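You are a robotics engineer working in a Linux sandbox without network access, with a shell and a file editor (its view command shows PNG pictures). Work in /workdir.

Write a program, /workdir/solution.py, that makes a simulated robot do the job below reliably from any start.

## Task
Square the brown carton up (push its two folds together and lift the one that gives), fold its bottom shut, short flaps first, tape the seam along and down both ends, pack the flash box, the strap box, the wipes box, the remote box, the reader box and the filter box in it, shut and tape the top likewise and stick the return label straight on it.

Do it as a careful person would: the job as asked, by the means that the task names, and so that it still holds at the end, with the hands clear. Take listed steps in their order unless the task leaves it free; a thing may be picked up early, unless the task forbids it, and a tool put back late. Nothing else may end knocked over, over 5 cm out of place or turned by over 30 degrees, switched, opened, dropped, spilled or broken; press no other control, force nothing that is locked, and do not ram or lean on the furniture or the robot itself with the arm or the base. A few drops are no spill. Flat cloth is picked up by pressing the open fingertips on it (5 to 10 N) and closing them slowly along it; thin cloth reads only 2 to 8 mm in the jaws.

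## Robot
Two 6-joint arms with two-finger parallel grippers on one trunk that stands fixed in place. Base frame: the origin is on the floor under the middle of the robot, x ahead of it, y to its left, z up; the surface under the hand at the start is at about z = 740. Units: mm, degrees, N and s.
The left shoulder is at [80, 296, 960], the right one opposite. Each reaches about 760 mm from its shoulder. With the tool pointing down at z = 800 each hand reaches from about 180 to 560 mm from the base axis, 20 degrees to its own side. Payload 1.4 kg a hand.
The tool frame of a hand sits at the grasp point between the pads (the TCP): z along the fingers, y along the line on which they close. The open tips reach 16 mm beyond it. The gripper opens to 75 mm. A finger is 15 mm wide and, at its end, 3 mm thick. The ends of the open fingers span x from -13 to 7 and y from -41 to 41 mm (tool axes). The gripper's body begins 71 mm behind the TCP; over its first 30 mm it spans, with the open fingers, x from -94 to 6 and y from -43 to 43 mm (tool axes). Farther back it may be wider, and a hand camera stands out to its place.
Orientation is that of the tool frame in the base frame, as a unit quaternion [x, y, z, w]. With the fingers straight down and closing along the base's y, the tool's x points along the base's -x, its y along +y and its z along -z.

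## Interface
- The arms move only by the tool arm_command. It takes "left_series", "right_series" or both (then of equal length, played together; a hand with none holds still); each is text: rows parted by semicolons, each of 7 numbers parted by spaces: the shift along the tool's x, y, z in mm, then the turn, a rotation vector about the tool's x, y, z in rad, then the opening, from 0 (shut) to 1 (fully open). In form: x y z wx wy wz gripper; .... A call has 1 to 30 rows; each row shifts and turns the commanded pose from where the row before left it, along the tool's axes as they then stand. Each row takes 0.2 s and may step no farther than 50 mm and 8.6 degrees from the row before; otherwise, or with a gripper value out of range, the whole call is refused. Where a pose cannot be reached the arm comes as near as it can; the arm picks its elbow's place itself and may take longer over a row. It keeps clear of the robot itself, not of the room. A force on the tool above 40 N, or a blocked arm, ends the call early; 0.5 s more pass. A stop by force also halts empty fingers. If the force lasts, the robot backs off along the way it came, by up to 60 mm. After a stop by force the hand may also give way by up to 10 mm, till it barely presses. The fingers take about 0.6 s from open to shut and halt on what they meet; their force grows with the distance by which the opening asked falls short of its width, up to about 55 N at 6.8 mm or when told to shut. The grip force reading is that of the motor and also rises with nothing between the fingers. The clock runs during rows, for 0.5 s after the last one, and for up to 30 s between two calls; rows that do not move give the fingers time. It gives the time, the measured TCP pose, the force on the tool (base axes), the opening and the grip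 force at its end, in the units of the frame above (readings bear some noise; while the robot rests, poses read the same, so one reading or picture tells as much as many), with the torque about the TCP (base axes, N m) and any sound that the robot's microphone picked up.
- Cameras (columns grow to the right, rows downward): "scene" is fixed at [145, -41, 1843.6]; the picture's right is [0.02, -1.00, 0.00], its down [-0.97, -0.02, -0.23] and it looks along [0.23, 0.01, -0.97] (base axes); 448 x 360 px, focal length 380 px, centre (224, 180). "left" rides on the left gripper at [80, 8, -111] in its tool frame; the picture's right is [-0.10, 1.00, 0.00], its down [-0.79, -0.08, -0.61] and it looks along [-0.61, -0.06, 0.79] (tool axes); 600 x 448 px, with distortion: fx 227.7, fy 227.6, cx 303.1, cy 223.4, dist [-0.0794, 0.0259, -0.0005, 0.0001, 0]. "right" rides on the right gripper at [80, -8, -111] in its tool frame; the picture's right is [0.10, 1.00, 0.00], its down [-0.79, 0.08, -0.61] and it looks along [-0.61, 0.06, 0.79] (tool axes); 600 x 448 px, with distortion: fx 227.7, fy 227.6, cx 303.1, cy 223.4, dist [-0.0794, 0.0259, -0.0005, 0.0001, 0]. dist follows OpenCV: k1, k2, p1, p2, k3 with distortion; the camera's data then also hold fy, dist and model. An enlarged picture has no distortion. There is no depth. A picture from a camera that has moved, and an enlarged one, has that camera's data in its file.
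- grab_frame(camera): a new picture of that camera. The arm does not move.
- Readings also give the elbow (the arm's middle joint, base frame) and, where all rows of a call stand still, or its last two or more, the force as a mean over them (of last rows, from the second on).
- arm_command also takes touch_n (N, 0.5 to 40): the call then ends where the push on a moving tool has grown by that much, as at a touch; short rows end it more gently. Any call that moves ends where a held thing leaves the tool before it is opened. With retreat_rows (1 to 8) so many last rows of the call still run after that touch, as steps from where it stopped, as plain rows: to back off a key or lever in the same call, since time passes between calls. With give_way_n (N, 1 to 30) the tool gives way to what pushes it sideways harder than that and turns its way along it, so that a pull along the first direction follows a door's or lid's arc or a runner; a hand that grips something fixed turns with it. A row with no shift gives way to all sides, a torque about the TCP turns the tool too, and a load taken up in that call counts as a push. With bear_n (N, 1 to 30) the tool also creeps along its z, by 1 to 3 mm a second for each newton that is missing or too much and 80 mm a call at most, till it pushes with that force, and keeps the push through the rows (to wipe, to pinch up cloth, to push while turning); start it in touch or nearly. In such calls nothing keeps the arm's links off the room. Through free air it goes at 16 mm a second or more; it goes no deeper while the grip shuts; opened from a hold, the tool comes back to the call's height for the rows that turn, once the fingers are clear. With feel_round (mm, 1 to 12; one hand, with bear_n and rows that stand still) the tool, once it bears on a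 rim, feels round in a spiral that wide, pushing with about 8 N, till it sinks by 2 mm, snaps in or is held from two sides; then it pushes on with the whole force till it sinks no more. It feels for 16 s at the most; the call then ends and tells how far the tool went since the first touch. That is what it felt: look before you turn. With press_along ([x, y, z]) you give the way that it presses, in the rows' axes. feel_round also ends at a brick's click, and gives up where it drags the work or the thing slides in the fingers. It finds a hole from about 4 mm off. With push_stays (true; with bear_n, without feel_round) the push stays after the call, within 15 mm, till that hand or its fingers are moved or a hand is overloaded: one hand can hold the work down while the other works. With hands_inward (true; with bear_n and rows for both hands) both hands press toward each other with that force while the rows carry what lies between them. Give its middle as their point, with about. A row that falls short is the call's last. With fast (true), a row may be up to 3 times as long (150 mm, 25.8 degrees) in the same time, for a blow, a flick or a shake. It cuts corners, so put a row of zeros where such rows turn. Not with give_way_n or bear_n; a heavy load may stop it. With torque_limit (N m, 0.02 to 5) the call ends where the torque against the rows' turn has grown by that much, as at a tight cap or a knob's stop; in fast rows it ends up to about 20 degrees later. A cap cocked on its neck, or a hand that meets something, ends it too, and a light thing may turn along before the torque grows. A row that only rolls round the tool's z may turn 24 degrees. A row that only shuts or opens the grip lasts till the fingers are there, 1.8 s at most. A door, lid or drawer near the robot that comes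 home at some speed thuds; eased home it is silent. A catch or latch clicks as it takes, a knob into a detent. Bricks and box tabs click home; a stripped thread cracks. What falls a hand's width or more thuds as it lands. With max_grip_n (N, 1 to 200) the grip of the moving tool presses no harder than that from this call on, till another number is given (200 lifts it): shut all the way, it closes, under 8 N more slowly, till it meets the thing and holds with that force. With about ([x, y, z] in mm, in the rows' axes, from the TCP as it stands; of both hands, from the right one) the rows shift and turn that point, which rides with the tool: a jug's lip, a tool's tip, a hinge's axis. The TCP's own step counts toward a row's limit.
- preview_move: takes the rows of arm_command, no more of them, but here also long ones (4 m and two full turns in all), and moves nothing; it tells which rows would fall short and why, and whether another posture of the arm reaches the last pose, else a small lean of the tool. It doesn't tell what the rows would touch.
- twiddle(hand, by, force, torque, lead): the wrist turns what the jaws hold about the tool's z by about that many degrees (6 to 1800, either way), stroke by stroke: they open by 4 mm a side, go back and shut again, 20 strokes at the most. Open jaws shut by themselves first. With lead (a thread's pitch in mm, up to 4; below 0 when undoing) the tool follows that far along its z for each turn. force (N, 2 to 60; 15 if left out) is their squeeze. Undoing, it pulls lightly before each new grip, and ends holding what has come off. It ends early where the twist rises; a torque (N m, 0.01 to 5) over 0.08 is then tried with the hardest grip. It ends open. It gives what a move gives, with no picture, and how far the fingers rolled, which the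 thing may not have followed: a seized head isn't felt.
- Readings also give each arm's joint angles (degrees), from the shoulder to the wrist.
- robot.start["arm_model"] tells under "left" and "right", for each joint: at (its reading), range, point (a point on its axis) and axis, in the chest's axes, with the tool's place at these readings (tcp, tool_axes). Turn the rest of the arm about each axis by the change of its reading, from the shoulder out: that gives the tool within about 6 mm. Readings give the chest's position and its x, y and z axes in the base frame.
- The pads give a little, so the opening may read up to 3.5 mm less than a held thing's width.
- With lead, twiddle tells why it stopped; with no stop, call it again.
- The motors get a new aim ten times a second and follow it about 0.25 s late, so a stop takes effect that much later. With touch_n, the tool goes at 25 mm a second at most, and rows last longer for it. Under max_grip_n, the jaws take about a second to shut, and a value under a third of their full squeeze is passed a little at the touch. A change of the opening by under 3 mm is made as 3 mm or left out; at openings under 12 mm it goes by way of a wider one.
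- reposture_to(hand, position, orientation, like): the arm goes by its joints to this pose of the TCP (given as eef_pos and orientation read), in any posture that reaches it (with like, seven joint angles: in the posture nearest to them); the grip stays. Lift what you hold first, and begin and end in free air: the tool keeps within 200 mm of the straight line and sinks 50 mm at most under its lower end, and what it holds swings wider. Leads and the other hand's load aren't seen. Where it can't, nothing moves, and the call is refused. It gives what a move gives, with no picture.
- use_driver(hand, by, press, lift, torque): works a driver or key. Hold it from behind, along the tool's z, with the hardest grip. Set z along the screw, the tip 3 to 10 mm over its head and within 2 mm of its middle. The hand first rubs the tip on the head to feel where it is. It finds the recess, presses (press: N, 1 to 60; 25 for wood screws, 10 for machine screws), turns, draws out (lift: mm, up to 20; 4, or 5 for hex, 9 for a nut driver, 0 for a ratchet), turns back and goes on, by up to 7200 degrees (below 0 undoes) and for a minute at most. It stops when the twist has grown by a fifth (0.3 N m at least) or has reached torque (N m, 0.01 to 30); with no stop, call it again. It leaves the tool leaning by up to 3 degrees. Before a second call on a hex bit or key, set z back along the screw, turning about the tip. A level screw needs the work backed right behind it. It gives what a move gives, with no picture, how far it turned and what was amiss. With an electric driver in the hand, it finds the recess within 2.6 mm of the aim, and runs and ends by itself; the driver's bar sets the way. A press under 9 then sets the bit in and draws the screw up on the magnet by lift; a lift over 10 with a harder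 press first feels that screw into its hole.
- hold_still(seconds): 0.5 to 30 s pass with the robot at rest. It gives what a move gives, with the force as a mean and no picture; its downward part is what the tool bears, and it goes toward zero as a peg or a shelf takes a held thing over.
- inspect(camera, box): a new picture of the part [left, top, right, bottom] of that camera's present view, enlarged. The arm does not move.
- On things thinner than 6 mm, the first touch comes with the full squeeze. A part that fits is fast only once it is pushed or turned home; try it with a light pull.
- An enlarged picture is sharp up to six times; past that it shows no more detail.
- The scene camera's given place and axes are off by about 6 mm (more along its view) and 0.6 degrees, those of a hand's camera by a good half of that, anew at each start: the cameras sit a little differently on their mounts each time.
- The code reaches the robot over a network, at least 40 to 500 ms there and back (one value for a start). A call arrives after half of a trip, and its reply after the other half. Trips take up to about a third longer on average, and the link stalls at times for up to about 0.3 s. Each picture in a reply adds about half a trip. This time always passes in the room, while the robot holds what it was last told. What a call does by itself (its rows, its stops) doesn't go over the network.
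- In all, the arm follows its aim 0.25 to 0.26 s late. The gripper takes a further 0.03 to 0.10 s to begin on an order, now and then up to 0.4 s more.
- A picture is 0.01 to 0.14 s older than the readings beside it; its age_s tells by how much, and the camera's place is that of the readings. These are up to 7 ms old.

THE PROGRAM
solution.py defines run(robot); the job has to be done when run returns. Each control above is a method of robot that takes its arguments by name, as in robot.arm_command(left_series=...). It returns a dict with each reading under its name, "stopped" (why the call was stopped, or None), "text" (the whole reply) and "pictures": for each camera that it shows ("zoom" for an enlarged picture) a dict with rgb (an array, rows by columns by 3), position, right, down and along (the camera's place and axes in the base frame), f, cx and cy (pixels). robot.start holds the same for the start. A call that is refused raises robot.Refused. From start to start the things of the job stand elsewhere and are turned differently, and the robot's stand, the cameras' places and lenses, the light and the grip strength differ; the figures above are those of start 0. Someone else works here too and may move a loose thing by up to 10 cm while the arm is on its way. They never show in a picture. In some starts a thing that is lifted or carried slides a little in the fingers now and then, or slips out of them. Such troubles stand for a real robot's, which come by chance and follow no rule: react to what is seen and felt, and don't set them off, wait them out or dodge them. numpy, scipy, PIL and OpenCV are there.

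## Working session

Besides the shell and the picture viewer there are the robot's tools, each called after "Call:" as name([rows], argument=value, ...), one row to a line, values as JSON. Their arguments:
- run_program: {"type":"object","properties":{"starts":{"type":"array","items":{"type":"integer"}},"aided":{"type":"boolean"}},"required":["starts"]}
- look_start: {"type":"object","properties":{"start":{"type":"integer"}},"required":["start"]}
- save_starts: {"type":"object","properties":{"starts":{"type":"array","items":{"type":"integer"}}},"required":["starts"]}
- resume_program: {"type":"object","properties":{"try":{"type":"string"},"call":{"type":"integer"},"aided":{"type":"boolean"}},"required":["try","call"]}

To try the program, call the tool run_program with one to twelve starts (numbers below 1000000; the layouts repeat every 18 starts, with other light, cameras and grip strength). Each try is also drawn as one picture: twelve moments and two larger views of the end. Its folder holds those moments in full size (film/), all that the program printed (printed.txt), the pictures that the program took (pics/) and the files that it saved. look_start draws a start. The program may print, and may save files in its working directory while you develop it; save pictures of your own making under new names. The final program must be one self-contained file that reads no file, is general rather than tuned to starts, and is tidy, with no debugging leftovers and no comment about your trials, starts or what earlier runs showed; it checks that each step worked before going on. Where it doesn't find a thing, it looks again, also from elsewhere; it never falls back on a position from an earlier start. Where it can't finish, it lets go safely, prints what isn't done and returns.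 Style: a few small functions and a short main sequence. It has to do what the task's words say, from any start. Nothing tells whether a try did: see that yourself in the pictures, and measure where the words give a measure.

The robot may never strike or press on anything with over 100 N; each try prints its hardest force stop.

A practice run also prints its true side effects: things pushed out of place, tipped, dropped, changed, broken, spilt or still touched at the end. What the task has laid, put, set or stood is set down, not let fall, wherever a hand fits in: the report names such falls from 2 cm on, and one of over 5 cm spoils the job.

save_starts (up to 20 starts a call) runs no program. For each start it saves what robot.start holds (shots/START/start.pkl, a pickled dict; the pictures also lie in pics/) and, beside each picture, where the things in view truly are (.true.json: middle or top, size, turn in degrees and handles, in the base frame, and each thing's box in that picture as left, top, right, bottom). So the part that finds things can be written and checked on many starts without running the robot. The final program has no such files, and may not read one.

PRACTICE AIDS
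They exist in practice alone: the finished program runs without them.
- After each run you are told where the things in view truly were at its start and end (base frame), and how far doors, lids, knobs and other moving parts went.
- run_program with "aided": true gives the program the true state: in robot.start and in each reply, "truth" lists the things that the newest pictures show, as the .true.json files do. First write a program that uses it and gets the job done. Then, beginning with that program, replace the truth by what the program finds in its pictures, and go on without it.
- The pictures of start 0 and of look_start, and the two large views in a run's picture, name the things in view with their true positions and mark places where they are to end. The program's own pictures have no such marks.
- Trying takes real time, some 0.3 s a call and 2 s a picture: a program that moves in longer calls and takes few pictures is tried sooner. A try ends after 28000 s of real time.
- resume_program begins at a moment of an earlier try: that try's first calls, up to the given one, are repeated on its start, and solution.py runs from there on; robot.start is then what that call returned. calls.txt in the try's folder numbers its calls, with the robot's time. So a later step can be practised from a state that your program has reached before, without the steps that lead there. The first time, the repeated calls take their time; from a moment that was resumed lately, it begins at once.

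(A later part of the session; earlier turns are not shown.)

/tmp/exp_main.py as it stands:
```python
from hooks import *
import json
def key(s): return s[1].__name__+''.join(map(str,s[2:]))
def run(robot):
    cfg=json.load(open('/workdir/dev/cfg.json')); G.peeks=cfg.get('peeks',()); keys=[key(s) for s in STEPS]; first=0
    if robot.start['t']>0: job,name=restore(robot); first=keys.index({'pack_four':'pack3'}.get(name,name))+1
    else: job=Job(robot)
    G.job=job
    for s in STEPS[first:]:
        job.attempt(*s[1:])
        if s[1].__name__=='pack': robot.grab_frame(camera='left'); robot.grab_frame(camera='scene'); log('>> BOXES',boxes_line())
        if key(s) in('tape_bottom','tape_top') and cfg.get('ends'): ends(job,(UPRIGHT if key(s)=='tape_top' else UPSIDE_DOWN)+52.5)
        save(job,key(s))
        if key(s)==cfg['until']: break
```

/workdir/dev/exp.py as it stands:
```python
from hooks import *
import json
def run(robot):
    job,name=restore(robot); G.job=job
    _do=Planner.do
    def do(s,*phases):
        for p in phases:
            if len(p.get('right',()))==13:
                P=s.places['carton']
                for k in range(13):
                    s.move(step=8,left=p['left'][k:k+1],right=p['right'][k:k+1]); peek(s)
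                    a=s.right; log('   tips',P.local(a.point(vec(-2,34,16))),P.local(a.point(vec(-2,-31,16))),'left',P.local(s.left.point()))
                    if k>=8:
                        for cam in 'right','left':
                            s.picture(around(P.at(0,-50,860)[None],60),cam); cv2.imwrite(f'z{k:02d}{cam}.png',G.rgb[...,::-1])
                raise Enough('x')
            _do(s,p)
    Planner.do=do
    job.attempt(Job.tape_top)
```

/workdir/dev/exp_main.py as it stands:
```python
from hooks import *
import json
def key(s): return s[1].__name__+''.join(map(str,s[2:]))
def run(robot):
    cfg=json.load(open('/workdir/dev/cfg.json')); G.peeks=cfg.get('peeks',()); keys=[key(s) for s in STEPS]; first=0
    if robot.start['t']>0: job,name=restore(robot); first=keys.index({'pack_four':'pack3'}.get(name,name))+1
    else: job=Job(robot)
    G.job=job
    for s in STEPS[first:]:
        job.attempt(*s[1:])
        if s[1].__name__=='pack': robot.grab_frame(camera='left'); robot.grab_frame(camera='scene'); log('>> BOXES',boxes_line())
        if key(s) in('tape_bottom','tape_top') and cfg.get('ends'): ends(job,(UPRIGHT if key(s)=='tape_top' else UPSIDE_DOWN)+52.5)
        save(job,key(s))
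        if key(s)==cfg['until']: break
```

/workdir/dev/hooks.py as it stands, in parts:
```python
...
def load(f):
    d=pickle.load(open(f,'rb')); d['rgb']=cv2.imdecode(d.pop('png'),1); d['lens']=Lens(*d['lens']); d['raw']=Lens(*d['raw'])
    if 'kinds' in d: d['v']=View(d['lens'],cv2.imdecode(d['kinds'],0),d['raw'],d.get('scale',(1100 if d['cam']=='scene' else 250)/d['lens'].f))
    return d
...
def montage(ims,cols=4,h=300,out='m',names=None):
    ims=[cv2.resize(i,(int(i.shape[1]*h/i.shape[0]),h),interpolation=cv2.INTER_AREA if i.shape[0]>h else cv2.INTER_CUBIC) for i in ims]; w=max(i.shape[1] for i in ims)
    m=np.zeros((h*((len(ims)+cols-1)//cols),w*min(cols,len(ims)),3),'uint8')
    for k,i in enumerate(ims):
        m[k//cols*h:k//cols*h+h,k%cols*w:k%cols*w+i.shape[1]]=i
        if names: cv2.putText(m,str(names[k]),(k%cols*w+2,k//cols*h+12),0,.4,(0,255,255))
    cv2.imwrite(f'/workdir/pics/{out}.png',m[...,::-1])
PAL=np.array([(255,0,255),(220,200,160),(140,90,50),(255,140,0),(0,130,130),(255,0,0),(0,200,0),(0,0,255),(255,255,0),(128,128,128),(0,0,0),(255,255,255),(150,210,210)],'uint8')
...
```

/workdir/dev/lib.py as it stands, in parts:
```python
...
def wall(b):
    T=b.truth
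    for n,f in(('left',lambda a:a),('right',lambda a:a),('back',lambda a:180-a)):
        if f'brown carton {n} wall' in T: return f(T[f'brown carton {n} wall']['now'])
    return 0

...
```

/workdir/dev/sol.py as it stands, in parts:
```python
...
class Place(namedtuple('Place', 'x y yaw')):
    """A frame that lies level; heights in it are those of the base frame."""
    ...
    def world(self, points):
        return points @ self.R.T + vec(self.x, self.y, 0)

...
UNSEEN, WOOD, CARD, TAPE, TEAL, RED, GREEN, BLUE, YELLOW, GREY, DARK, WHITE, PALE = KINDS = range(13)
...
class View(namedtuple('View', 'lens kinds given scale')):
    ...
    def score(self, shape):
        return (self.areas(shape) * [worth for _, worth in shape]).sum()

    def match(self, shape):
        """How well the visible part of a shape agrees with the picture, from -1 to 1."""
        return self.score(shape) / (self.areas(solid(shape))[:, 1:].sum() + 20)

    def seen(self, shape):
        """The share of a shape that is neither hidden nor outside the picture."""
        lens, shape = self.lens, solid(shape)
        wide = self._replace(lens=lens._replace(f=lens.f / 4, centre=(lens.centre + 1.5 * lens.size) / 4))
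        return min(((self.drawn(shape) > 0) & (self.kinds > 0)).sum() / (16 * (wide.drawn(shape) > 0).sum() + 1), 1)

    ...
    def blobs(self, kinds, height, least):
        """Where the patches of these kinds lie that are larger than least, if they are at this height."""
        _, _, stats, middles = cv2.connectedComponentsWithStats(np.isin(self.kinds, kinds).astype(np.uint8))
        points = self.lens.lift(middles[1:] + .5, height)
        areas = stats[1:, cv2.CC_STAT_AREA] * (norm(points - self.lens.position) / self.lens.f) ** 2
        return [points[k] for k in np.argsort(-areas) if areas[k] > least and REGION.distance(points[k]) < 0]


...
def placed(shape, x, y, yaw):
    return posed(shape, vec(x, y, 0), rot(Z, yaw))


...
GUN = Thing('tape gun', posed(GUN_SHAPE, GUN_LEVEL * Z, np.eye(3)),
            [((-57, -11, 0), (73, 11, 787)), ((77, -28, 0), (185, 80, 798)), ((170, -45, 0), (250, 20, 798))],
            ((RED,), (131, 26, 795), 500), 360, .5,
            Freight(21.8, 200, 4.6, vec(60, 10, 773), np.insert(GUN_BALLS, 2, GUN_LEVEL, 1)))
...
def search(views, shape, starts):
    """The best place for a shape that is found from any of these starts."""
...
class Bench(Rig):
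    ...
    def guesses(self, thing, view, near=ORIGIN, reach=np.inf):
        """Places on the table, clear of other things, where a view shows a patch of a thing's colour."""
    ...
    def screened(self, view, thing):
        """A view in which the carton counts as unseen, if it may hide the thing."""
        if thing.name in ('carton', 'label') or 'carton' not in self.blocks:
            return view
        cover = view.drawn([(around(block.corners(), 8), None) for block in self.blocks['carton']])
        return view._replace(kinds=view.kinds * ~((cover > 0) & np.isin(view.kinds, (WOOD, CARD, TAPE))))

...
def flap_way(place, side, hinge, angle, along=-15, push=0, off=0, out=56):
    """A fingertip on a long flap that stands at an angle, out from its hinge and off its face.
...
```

```bash
cd /workdir; sed 's/  */ /g' runs/140_start53/log.txt | grep -v travel | tail -56 | cut -c1-170 | sed 's/t=[0-9.]* [a-z_/]* //'; cd dev; PYTHONPATH=.:$PYTHONPATH python3 -c "
from hooks import *
montage([cv2.imread(f'/workdir/runs/140_start53/z{k}{c}.png')[...,::-1] for k in ('09','12') for c in ('right','left')],2,448)"
```

```text
#681 l p[412.5 86.6 905.6] e[5. 0.3 2.6] F[1.5 -1.4 1.2] w0.0 q[-35 16 100 36 -10 -10] 
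#686 l p[412. 85.3 825.2] e[-2.8 2.4 -0.8] F[-0.8 -2.3 15.3] w0.0 q[-35 24 108 23 -10 -10] 
#687 r p[396.8 -26.1 900.1] e[-5.6 1.4 1.1] F[-1. -0.7 0.2] w62.4 q[24 13 130 -3 -22 60] 
#688 l p[410.4 82.8 825.3] e[-4.4 -0.2 -0.7] F[-0.1 3. 14.9] w0.0 q[-36 24 109 22 -9 -10] 
#688 r p[404. -15.4 913.4] e[0.8 10.3 12.4] F[-1.6 -2.2 0.1] w62.2 q[24 14 128 -5 -22 60] 
>> btf=10 fbf=90 lbf=90 ltf=109 lw=91 in[457. 39. 748.] -25.0
 tips [-18.6 -65.8 913.4] [-17.5 -109. 864.8] left [-53.9 26. 825.3]
#690 l p[410.4 82.8 825.3] e[-4.4 -0.2 -0.7] F[0.8 2.9 14. ] w0.0 q[-36 24 109 22 -9 -10] 
#690 r p[405. -12.4 913.3] e[-0.3 8.7 12.3] F[-2.7 -5.8 1.1] w62.2 q[25 14 128 -5 -22 61] 
>> btf=12 fbf=90 lbf=90 ltf=109 lw=91 in[457. 39. 748.] -25.0
 tips [-18.9 -62.7 913.3] [-17.8 -105.9 864.7] left [-53.9 26. 825.3]
#692 l p[410.4 82.8 825.3] e[-4.4 -0.2 -0.7] F[0. 3.1 12.9] w0.0 q[-36 24 109 22 -9 -10] 
#692 r p[406.6 -9.3 912.5] e[-0.8 7.2 12.1] F[-3.2 -5.5 0.5] w62.1 q[25 15 127 -5 -21 61] 
>> btf=16 fbf=90 lbf=90 ltf=109 lw=91 in[457. 39. 748.] -25.0
 tips [-18.7 -59.2 912.5] [-17.6 -102.6 864.1] left [-53.9 26. 825.3]
#694 l p[410.4 82.8 825.3] e[-4.4 -0.2 -0.7] F[0.6 2.5 14.3] w0.0 q[-36 24 109 22 -9 -10] 
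#694 r p[408.4 -4.8 909.9] e[-1.1 7.2 10.5] F[-2.8 -6.5 2.3] w62.2 q[26 16 126 -5 -21 62] 
>> btf=20 fbf=90 lbf=90 ltf=109 lw=91 in[457. 39. 748.] -25.0
 tips [-19. -54.3 909.9] [-18.3 -98. 861.8] left [-53.9 26. 825.3]
#696 l p[410.2 82.5 825.3] e[-4.5 -0.5 -0.7] F[1.1 2.1 13.5] w0.0 q[-36 24 109 22 -9 -10] 
#696 r p[409.9 -1.8 906.7] e[-1.6 5.9 9. ] F[-2.3 -4.9 4.1] w62.3 q[26 17 126 -5 -21 62] 
>> btf=24 fbf=90 lbf=90 ltf=109 lw=91 in[457. 39. 748.] -25.0
 tips [-18.9 -51. 906.7] [-18.5 -94.6 858.5] left [-53.9 25.7 825.3]
#698 l p[410.2 82.5 825.3] e[-4.5 -0.5 -0.7] F[0.8 2.4 14.6] w0.0 q[-36 24 109 22 -9 -10] 
#698 r p[411.9 2.8 904.7] e[-1.5 6.4 9.1] F[-2.1 -4.4 2.7] w62.3 q[27 18 125 -5 -20 62] 
>> btf=28 fbf=90 lbf=90 ltf=109 lw=91 in[457. 39. 748.] -25.0
 tips [-19.1 -46. 904.7] [-18.5 -89.7 856.6] left [-53.9 25.7 825.3]
#700 l p[410.2 82.5 825.3] e[-4.5 -0.5 -0.7] F[0.6 2.9 13.8] w0.0 q[-36 24 109 22 -9 -10] 
#700 r p[413.9 6.5 902.1] e[-1.4 6.1 9. ] F[-1.9 -3.2 2.9] w62.4 q[27 18 124 -6 -20 63] 
>> btf=32 fbf=90 lbf=90 ltf=109 lw=91 in[457. 39. 748.] -25.0
 tips [-18.8 -41.8 902.1] [-18.5 -85.7 854.1] left [-53.9 25.7 825.3]
#702 l p[410.6 82.2 825.4] e[-4.2 -0.7 -0.6] F[0.1 1.9 13.4] w0.0 q[-36 24 109 22 -9 -10] 
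#702 r p[416.7 12.9 897.2] e[-1.2 6.7 8.8] F[-2. -4. 3.3] w62.4 q[28 20 120 0 -17 62] 
>> btf=40 fbf=90 lbf=90 ltf=109 lw=91 in[457. 39. 748.] -25.0
 tips [-18.9 -34.8 897.2] [-18.7 -81.6 852. ] left [-53.5 25.6 825.4]
#704 l p[410.6 82.2 825.4] e[-4.2 -0.7 -0.6] F[0.3 2.5 15. ] w0.0 q[-36 24 109 22 -9 -10] 
#704 r p[419.6 17.3 891.4] e[-0.4 6.7 7.7] F[-3.4 -3.2 3.9] w62.5 q[29 21 117 4 -15 62] 
>> btf=46 fbf=90 lbf=90 ltf=109 lw=91 in[457. 39. 748.] -25.0
 tips [-18.1 -29.6 891.4] [-18.4 -78.3 848.4] left [-53.5 25.6 825.4]
#709 l p[410.6 82.2 825.4] e[-4.2 -0.7 -0.6] F[-0.2 1.9 13.2] w0.0 q[-36 24 109 22 -9 -10] 
#709 r p[422.1 22.4 882.8] e[-8.4 7.4 11. ] F[-4.2 -4.8 8.6] w62.4 q[30 25 108 16 -14 61] 
>> btf=55 fbf=90 lbf=90 ltf=109 lw=91 in[457. 39. 748.] -25.0
 tips [-18. -23.9 882.8] [-18.3 -77.1 845.4] left [-53.5 25.6 825.4]
#714 l p[410.6 82.2 825.4] e[-4.2 -0.7 -0.6] F[-0.4 2.5 13.8] w0.0 q[-36 24 109 22 -9 -10] 
#714 r p[424.5 25.3 876.7] e[-15.5 8.2 18. ] F[-3.7 -3. 12.6] w62.4 q[31 29 100 26 -12 59] 
>> btf=61 fbf=90 lbf=90 ltf=109 lw=91 in[457. 39. 748.] -25.0
 tips [-17. -20.3 876.7] [-17.4 -77.1 845.1] left [-53.5 25.6 825.4]
#719 l p[410.4 82. 825.4] e[-4.3 -1. -0.6] F[1.7 1.3 11.9] w0.0 q[-36 24 109 22 -9 -10] 
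#719 r p[425.7 24. 875.4] e[-17.5 6. 30.9] F[-5.1 -4.7 21.1] w62.3 q[31 29 99 27 -12 59] 
>> btf=61 fbf=90 lbf=90 ltf=109 lw=91 in[457. 39. 748.] -25.0
 tips [-15.4 -20.9 875.4] [-16. -77.8 844. ] left [-53.5 25.3 825.4]
#724 l p[410.4 82. 825.4] e[-4.3 -1. -0.6] F[1.4 3.2 13.5] w0.0 q[-36 24 109 22 -9 -10] 
#724 r p[421.6 21.9 865.9] e[-22. 2.9 21.4] F[-3.4 -3.4 24.9] w62.0 q[31 30 99 28 -12 59] 
>> btf=62 fbf=90 lbf=90 ltf=109 lw=91 in[457. 39. 748.] -25.0
 tips [-18.2 -24.6 865.9] [-19.1 -82.4 836.2] left [-53.5 25.3 825.4]
EXC do:16 < shut_long_flaps:1810 < seal:1819 < tape_top:1976 < attempt:1995 hooks.Enough: x
```

View /workdir/pics/m.png

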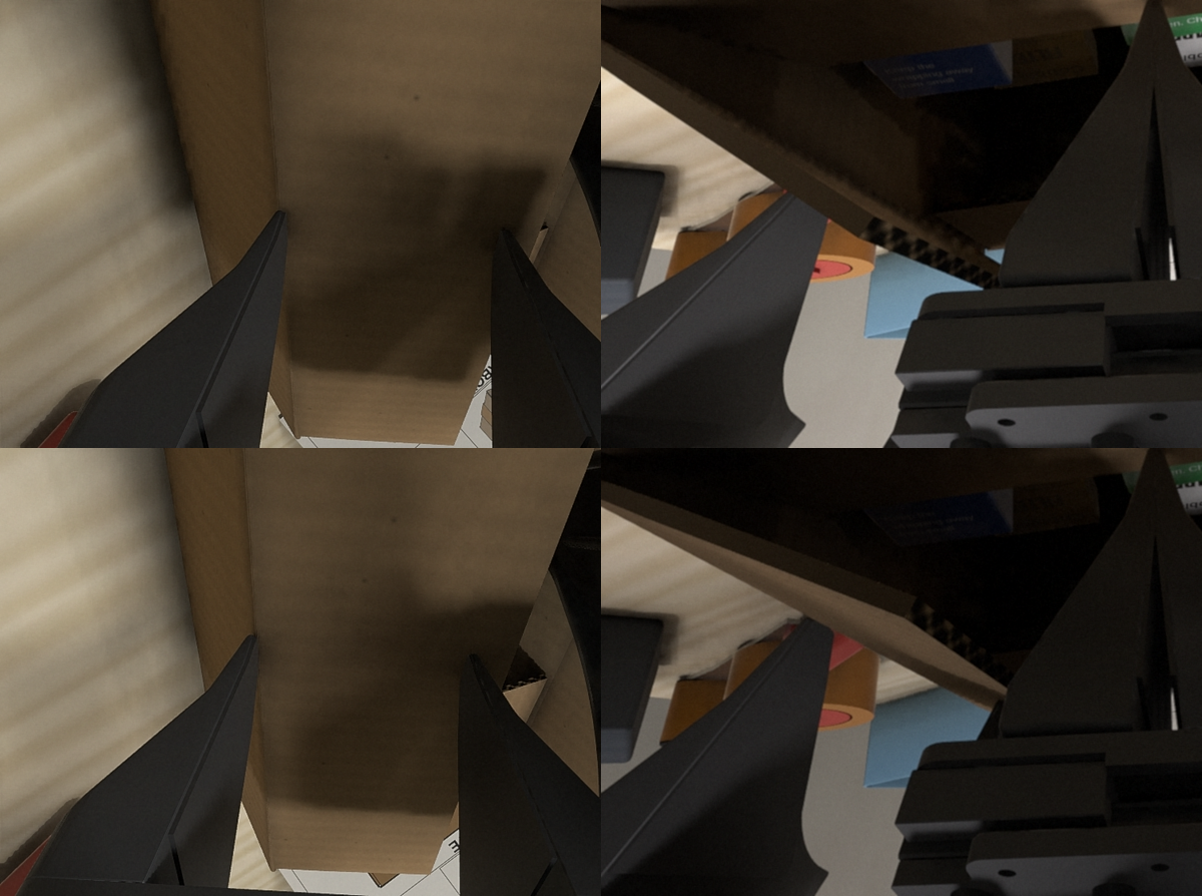

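```bash
cd /workdir; cp /tmp/exp_main.py dev/exp.py; tools/ed <<'E'
sub(("""def flap_way(place, side, hinge, angle, along=-15, push=0, off=0, out=56):""","""def flap_way(place, side, hinge, angle, along=-15, push=0, off=0, out=56, wide=75):"""),
("""    The right jaws are open, so that their other finger ends against the wall, and at first they lean well away from
    the left wrist. The left tool leans ever more, to get under the tape gun's way.""",
"""    The right jaws are open, so that their other finger comes down outside the wall, and at first they lean well away
    from the left wrist. The left tool leans ever more, to get under the tape gun's way."""),
("place.yaw), 62))\n    return Way(place.world(point)","place.yaw), wide))\n    return Way(place.world(point)"),
("""def flap_hold(place, hinge, push=0):
    return flap_way(place, -1, hinge, 90, 3).but(force=place.R @ (0, push, -14))""",
"""def flap_hold(place, hinge, push=0):
    \"\"\"One right finger on its shut flap and the other against the wall.\"\"\"
    return flap_way(place, -1, hinge, 90, 3, wide=62).but(force=place.R @ (0, push, -14))"""))
E
sed 's/  */ /g' runs/139_start119/log.txt | grep -E '^(@|\?|CAL)' | head -30 | cut -c1-150; tools/k 139:119:107,123; cat src/3_see.py
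```

```text
@6 prepare/calibrate/survey table [300. 140. 0.] 
@6 prepare/calibrate/survey leaflet [786. 170. -12.] 
@6 prepare/calibrate/survey tray [521.5 479.6 -1. ] 
@6 prepare/calibrate/survey carton [534.4 154.2 22.8] off[-7.7 8.7 0.8]
@6 prepare/calibrate/survey tape gun [663.5 -51.1 -168. ] off[239.5 106.9 5. ]
@6 prepare/calibrate/survey label feeder [610.9 -322.3 2. ] off[-13.1 6.7 1. ]
CAL 1.08 119 3175 [6.4 -0.6 4.5 -0.7 0.2 0. ] [-0. 0.1 -0.2 -5.3 1.2 -0.5] [6.1 -2.4 -3. ] [-27.5 2.9 5.1] [-0.6 0.5 -0. 2.4 -0.7 -2.3] [1. -4.6 4.6] 
@105 prepare/survey table [302. 122. 0.] 
@105 prepare/survey leaflet [789. 159. -11.5] 
@105 prepare/survey tray [523.4 461.8 -2. ] off[-5.6 -4.2 -1. ]
@105 prepare/survey carton [537.4 139.6 23. ] off[-4.7 -5.9 1. ]
@105 prepare/survey tape gun [666. -64.6 -168. ] off[242. 93.4 5. ]
@105 prepare/survey label feeder [614.7 -337.5 1.5] off[-9.3 -8.5 0.5]
@106 prepare/find tray [523.4 462.8 -1.5] off[-5.6 -3.2 -0.5]
@107 prepare/find tape gun [665.5 -66.6 -168. ] off[241.5 91.4 5. ]
@108 prepare/find label feeder [615.7 -337. 1. ] off[-8.3 -8. 0. ]
@109 prepare/find carton [536.4 140.6 23. ] off[-5.7 -4.9 1. ]
?110 prepare/find flash box rejected [515.4 414.8 -26. ] ['0.97/-0.13']
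@111 prepare/find flash box [632.1 505.2 -2. ] off[-2.9 -2.8 -1. ]
?112 prepare/find strap box rejected [517.4 414.8 -1.8] ['0.96/-0.11']
@113 prepare/find strap box [629.2 415.4 -1.2] off[-4.8 -2.6 -0.2]
?114 prepare/find wipes box rejected [522.4 412.8 -2. ] ['0.97/0.02']
@115 prepare/find wipes box [425.4 511.2 -0.8] off[-4.6 0.2 0.2]
?116 prepare/find remote box rejected [523.4 507.8 -23. ] ['0.96/-0.21']
@117 prepare/find remote box [415.4 420.9 -1.2] off[-5.6 -1.1 -0.2]
?118 prepare/find reader box rejected [524.4 508.3 -18.5] ['0.95/-0.12']
@119 prepare/find reader box [518.6 418.1 -1.5] off[-5.4 -1.9 -0.5]
@121 prepare/find filter box [525.2 507.6 -1. ] off[-4.8 -2.4 0. ]
@123 take/approach/find tape gun [666. -66.6 -168. ] off[242. 91.4 5. ]
@128 take/approach/find tape gun [664.5 -66.6 -168. ] off[240.5 91.4 5. ]


# ---------------------------------------------------------------- seeing

class Lens(namedtuple('Lens', 'position axes f centre size')):
    """A pinhole camera; the columns of axes are the picture's right, its down and the line of sight."""

    @staticmethod
    def of(picture, tool=None):
        """A picture's lens, in the base frame or in that of a tool with this pose."""
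        axes = np.column_stack([picture['right'], picture['down'], picture['along']])
        lens = Lens(vec(*picture['position']), Rotation.from_matrix(axes).as_matrix(), picture['f'],
                    vec(picture['cx'], picture['cy']), vec(*picture['rgb'].shape[1::-1]))
        return lens.carried(-tool[0] @ tool[1], tool[1].T) if tool else lens

    def depth(self, points):
        return (points - self.position) @ self.axes[:, 2]

    def project(self, points):
        local = (points - self.position) @ self.axes
        return self.centre + self.f * local[..., :2] / np.maximum(local[..., 2:], 20)

    def lift(self, pixels, height):
        """The points at a height that are seen at these pixels."""
        flat = (np.asarray(pixels) - self.centre) / self.f
        rays = flat @ self.axes[:, :2].T + self.axes[:, 2]
        return self.position + rays * (height - self.position[2]) / rays[..., 2:]

    def carried(self, p, R):
        return self._replace(position=p + R @ self.position, axes=R @ self.axes)

    def nudged(self, error):
        return self._replace(position=self.position + error[:3], axes=turned(error[3:]) @ self.axes)


def hidden(eye, points, middles, radii):
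    """Tells for each point whether one of the balls lies between it and the eye."""
    rays = points - eye
    far = norm(rays)[..., None]
    along = np.clip((rays / far) @ (middles - eye).T, 0, far)
    return (norm(eye + along[..., None] * (rays / far)[..., None, :] - middles) < radii).any(-1)


UNSEEN, WOOD, CARD, TAPE, TEAL, RED, GREEN, BLUE, YELLOW, GREY, DARK, WHITE, PALE = KINDS = range(13)
TINTS = [(WOOD, 0, 0), (CARD, .12, .15), (TAPE, .28, .42), (TAPE, .36, .8), (TEAL, -.4, -.14), (PALE, -.24, -.12),
         (RED, .42, -.12), (RED, .8, -.05), (GREEN, -.6, .2), (GREEN, -.3, .05), (BLUE, -.6, -.65), (BLUE, -.28, -.4),
         (YELLOW, .1, 1.1), (YELLOW, .03, .6), (GREY, -.08, -.16)]  # log red/green, log green/blue, against the table's
SHADES = {WOOD: 0, CARD: -.45, TEAL: -.8}  # log brightness against the table's


def tones(rgb):
    """Log brightness and tint of each pixel."""
    logs = np.log(cv2.GaussianBlur(rgb.astype(np.float32), (0, 0), .8) + 3)
    return logs.mean(-1), -np.diff(logs, axis=-1)


def table_pixels(lens):
    """Tells which pixels show the middle of the table, or what lies on it."""
    points = lens.lift(np.indices(lens.size.astype(int)).T + .5, TABLE)
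    return (lens.depth(points) > 0) & (abs(points[..., :2] - (580, 50)) < (230, 520)).all(-1)


def wood_tint(rgb, lens):
    """The table's tint in a camera: the one beside which those of card, tray and grey things turn up as well."""
    tints = tones(rgb)[1][table_pixels(lens)]
    counts = cv2.GaussianBlur(np.histogram2d(*tints.T, 200, 2 * [(-1, 1)])[0], (0, 0), 2)
    likely = np.log(counts + len(tints) / 20000 + .001)
    votes = likely + sum(np.roll(likely, (-round(100 * red), -round(100 * green)), (0, 1))
                         for kind, red, green in TINTS if kind in (WOOD, CARD, TEAL, GREY))
    return (vec(*np.unravel_index(votes.argmax(), votes.shape)) - 99.5) / 100


def sort_pixels(rgb, lens, wood):
    """The kind of stuff that each pixel shows."""
    light, tint = tones(rgb)
    known = np.array(TINTS, np.float32)
    kinds = known[norm(tint[..., None, :] - (known[:, 1:] + wood)).argmin(-1), 0].astype(np.uint8)
    sample = table_pixels(lens) | (np.arange(kinds.shape[1]) % 40 == 0)
    levels = np.concatenate([light[sample & (kinds == kind)] - shade for kind, shade in SHADES.items()])
    light = light - np.percentile(levels if len(levels) else light, 65)
    kinds[(kinds == GREY) & (light > -.3)] = WHITE
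    kinds[np.isin(kinds, (GREY, WOOD)) & (light < -.8) | np.isin(kinds, (TEAL, PALE)) & (light < -1.5)] = DARK
    return kinds


def blank(kinds, lens, middles, radii):
    """Marks as unseen what may be one of these balls."""
    cover = np.zeros_like(kinds)
    for middle, radius in zip(middles, radii):
        if lens.depth(middle) > radius:
            size = lens.f * (radius / lens.depth(middle) + .012)
            cv2.circle(cover, lens.project(middle).astype(int).tolist(), int(size), 1, -1)
    kinds[(cover > 0) & np.isin(kinds, (GREY, DARK, WHITE))] = UNSEEN


def paint(own, also=(), either=()):
    """What each kind of pixel counts for a part that covers it."""
    worth = np.full(len(KINDS), -1.)
    worth[[UNSEEN, *either]], worth[list(also)], worth[list(own)] = 0, .4, 1
    return worth


def solid(shape):
    """The parts of a shape that stand for stuff, and not for empty room round it."""
    return [(points, worth) for points, worth in shape if worth.max() > 0]


def halo(low, high, kinds):
    """A part for room that has to be empty of these kinds."""
    return corners(low, high), paint([], either=set(KINDS) - set(kinds))


def posed(shape, p, R):
    return [(p + points @ R.T, worth) for points, worth in shape]


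class View(namedtuple('View', 'lens kinds given scale')):
    """A sorted picture. A shape is a list of convex parts (points, paint), of which the later ones hide the earlier."""

    @staticmethod
    def of(rgb, lens, given, scale, wood):
        return View(lens, sort_pixels(rgb, lens, wood), given, scale)

    def drawn(self, shape):
        canvas = np.zeros_like(self.kinds)
        for number, (points, _) in enumerate(shape, 1):
            outline = cv2.convexHull((16 * self.lens.project(points) - 8).astype(np.int32))
            cv2.fillConvexPoly(canvas, outline, number, shift=4)
        return canvas

    def areas(self, shape):
        """The area, in square mm, of each kind of stuff that each part covers."""
        bins = [len(shape) + 1, len(KINDS)]
        counts = cv2.calcHist([self.drawn(shape), self.kinds], [0, 1], None, bins, [0, bins[0], 0, bins[1]])[1:]
        return counts * self.scale ** 2

    def score(self, shape):
        return (self.areas(shape) * [worth for _, worth in shape]).sum()

    def match(self, shape):
        """How well the visible part of a shape agrees with the picture, from -1 to 1."""
        return self.score(shape) / (self.areas(solid(shape))[:, 1:].sum() + 20)

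    def seen(self, shape):
        """The share of a shape that is neither hidden nor outside the picture."""
        lens, shape = self.lens, solid(shape)
        wide = self._replace(lens=lens._replace(f=lens.f / 4, centre=(lens.centre + 1.5 * lens.size) / 4))
        return min(((self.drawn(shape) > 0) & (self.kinds > 0)).sum() / (16 * (wide.drawn(shape) > 0).sum() + 1), 1)

    def marks(self, shape, pose, reach):
        """Rows of a point on a shape's outline, the pixel near it that shows this edge, and the edge's normal."""
        canvas, rows = self.drawn(posed(shape, *pose)), []
        for points, worth in shape:
            pixels = self.lens.project(pose[0] + points @ pose[1].T)
            ring = cv2.convexHull(pixels.astype(np.float32), returnPoints=False)[:, 0]
            for a, b in zip(ring, np.roll(ring, -1)):
                count, line = int(min(norm(points[b] - points[a]) / 2.5, 6) + .5), pixels[b] - pixels[a]
                for u in (np.arange(count) + .5) / max(count, 1):
                    at, normal = points[a] + u * (points[b] - points[a]), vec(line[1], -line[0]) / (norm(line) + 1e-9)
                    pixel = self.edge(pose[0] + pose[1] @ at, normal, worth, reach, canvas)
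                    rows += [] if pixel is None else [(*at, *pixel, *normal)]
        return np.array(rows)

    def edge(self, point, normal, worth, reach, canvas):
        """The pixel within reach of a point, along the normal, where a part ends against a light ground."""
        span = int(reach * self.lens.f / max(self.lens.depth(point), 60)) + 4
        pixels = self.lens.project(point) + np.arange(-span, span, .5)[:, None] * normal
        if self.lens.depth(point) < 60 or (pixels < 0).any() or (pixels >= self.lens.size).any():
            return None
        column, row = pixels.astype(int).T
        kinds = self.kinds[row, column]
        inside, outside = worth[kinds] == 1, (worth[kinds] < 0) & (kinds != DARK) & (kinds != GREY)
        gain = np.cumsum(1. * inside - outside)
        best = np.flatnonzero(gain == gain.max())
        k = int(best.mean())
        if canvas[row[2 * span + 6], column[2 * span + 6]] or np.ptp(best) > 4 or not 5 < k < len(gain) - 6:
            return None
        clean = inside[max(k - 10, 0):k - 1].mean() > .8 and outside[k + 2:k + 12].mean() > .8
        return pixels[k] + normal / 4 if clean else None

    def blobs(self, kinds, height, least):
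        """Where the patches of these kinds lie that are larger than least, if they are at this height."""
        _, _, stats, middles = cv2.connectedComponentsWithStats(np.isin(self.kinds, kinds).astype(np.uint8))
        points = self.lens.lift(middles[1:] + .5, height)
        areas = stats[1:, cv2.CC_STAT_AREA] * (norm(points - self.lens.position) / self.lens.f) ** 2
        return [points[k] for k in np.argsort(-areas) if areas[k] > least and REGION.distance(points[k]) < 0]


REGION = Block(ORIGIN, (160, -800, 0), (720, 800, 2000))


def climb(worth, start, steps, halvings=4):
    """Seeks the numbers for which worth is greatest, by steps that grow ever shorter."""
    x, moves = vec(*start), np.diag(vec(*steps))
    best = worth(x)
    for _ in range(halvings + 1):
        for _ in range(12):
            before = x
            for move in (*moves, *-moves, None):
                trial = x + (x - before if move is None else move)
                if (value := worth(trial)) > best:
                    x, best = trial, value
            if x is before:
                break
        moves = moves / 2
    return x


def fit(views, model, start, steps, halvings=4, spread=np.inf):
    """The model's numbers that agree best with the views; spread tells how far they should stray from start."""
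    def worth(x):
        shape = model(*x)
        return sum(view.score(shape) for view in views) - 30 * (((x - start) / spread) ** 2).sum()

    return climb(worth, start, steps, halvings)
```

View /workdir/pics/m.png

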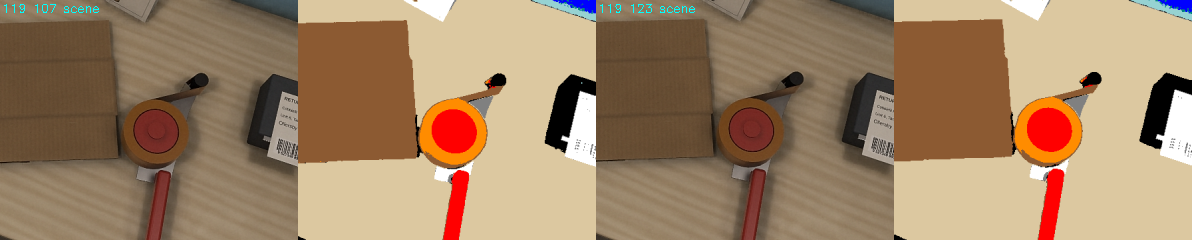

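```bash
cd /workdir/dev; cat > /tmp/t.py <<'E'
from hooks import *
d=load('/workdir/runs/139_start119/p0105_scene.pkl'); v=d['v']
job=pickle.load(open('/workdir/runs/139_start119/s_prepare.pk','rb'))['job']
print(v.blobs((RED,),795,500))
gs=job.guesses(GUN,v); vs=job.screened(v,GUN)
r=sorted(((vs.score(placed(GUN.shape,*g)),tuple(np.round(g))) for g in gs),reverse=True)
for x in r[:8]: print(x)
for p in (424-6,-158-5,7),(666,-64.6,-168): 
    p=search([vs],GUN.shape,[Place(*p)]); sh=placed(GUN.shape,*p); print(p,vs.score(sh),vs.match(sh),vs.seen(sh))
montage([d['rgb'],PAL[vs.kinds]],2,450)
E
PYTHONPATH=.:$PYTHONPATH python3 /tmp/t.py
```

```text
[array([618.2, 401.6, 795. ]), array([ 541.2, -120.6,  795. ]), array([ 416.2, -160.9,  795. ])]
(np.float64(8353.778417986081), (np.float64(661.0), np.float64(-62.0), np.float64(195.0)))
(np.float64(8128.504764323454), (np.float64(615.0), np.float64(-10.0), np.float64(225.0)))
(np.float64(8020.889961618375), (np.float64(642.0), np.float64(-33.0), np.float64(210.0)))
(np.float64(7985.018360716684), (np.float64(584.0), np.float64(6.0), np.float64(240.0)))
(np.float64(7946.277031742857), (np.float64(550.0), np.float64(13.0), np.float64(255.0)))
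(np.float64(7940.537575598585), (np.float64(515.0), np.float64(10.0), np.float64(-90.0)))
(np.float64(7908.970566805098), (np.float64(482.0), np.float64(-1.0), np.float64(-75.0)))
(np.float64(7812.83467638856), (np.float64(453.0), np.float64(-20.0), np.float64(-60.0)))
Place(x=np.float64(415.5), y=np.float64(-164.0), yaw=np.float64(7.5)) 13447.545746026373 0.9051627945122265 0.7425493716337522
Place(x=np.float64(666.0), y=np.float64(-64.6), yaw=np.float64(-168.0)) 8853.111102537636 0.9054968586572008 0.5343811394891945
```

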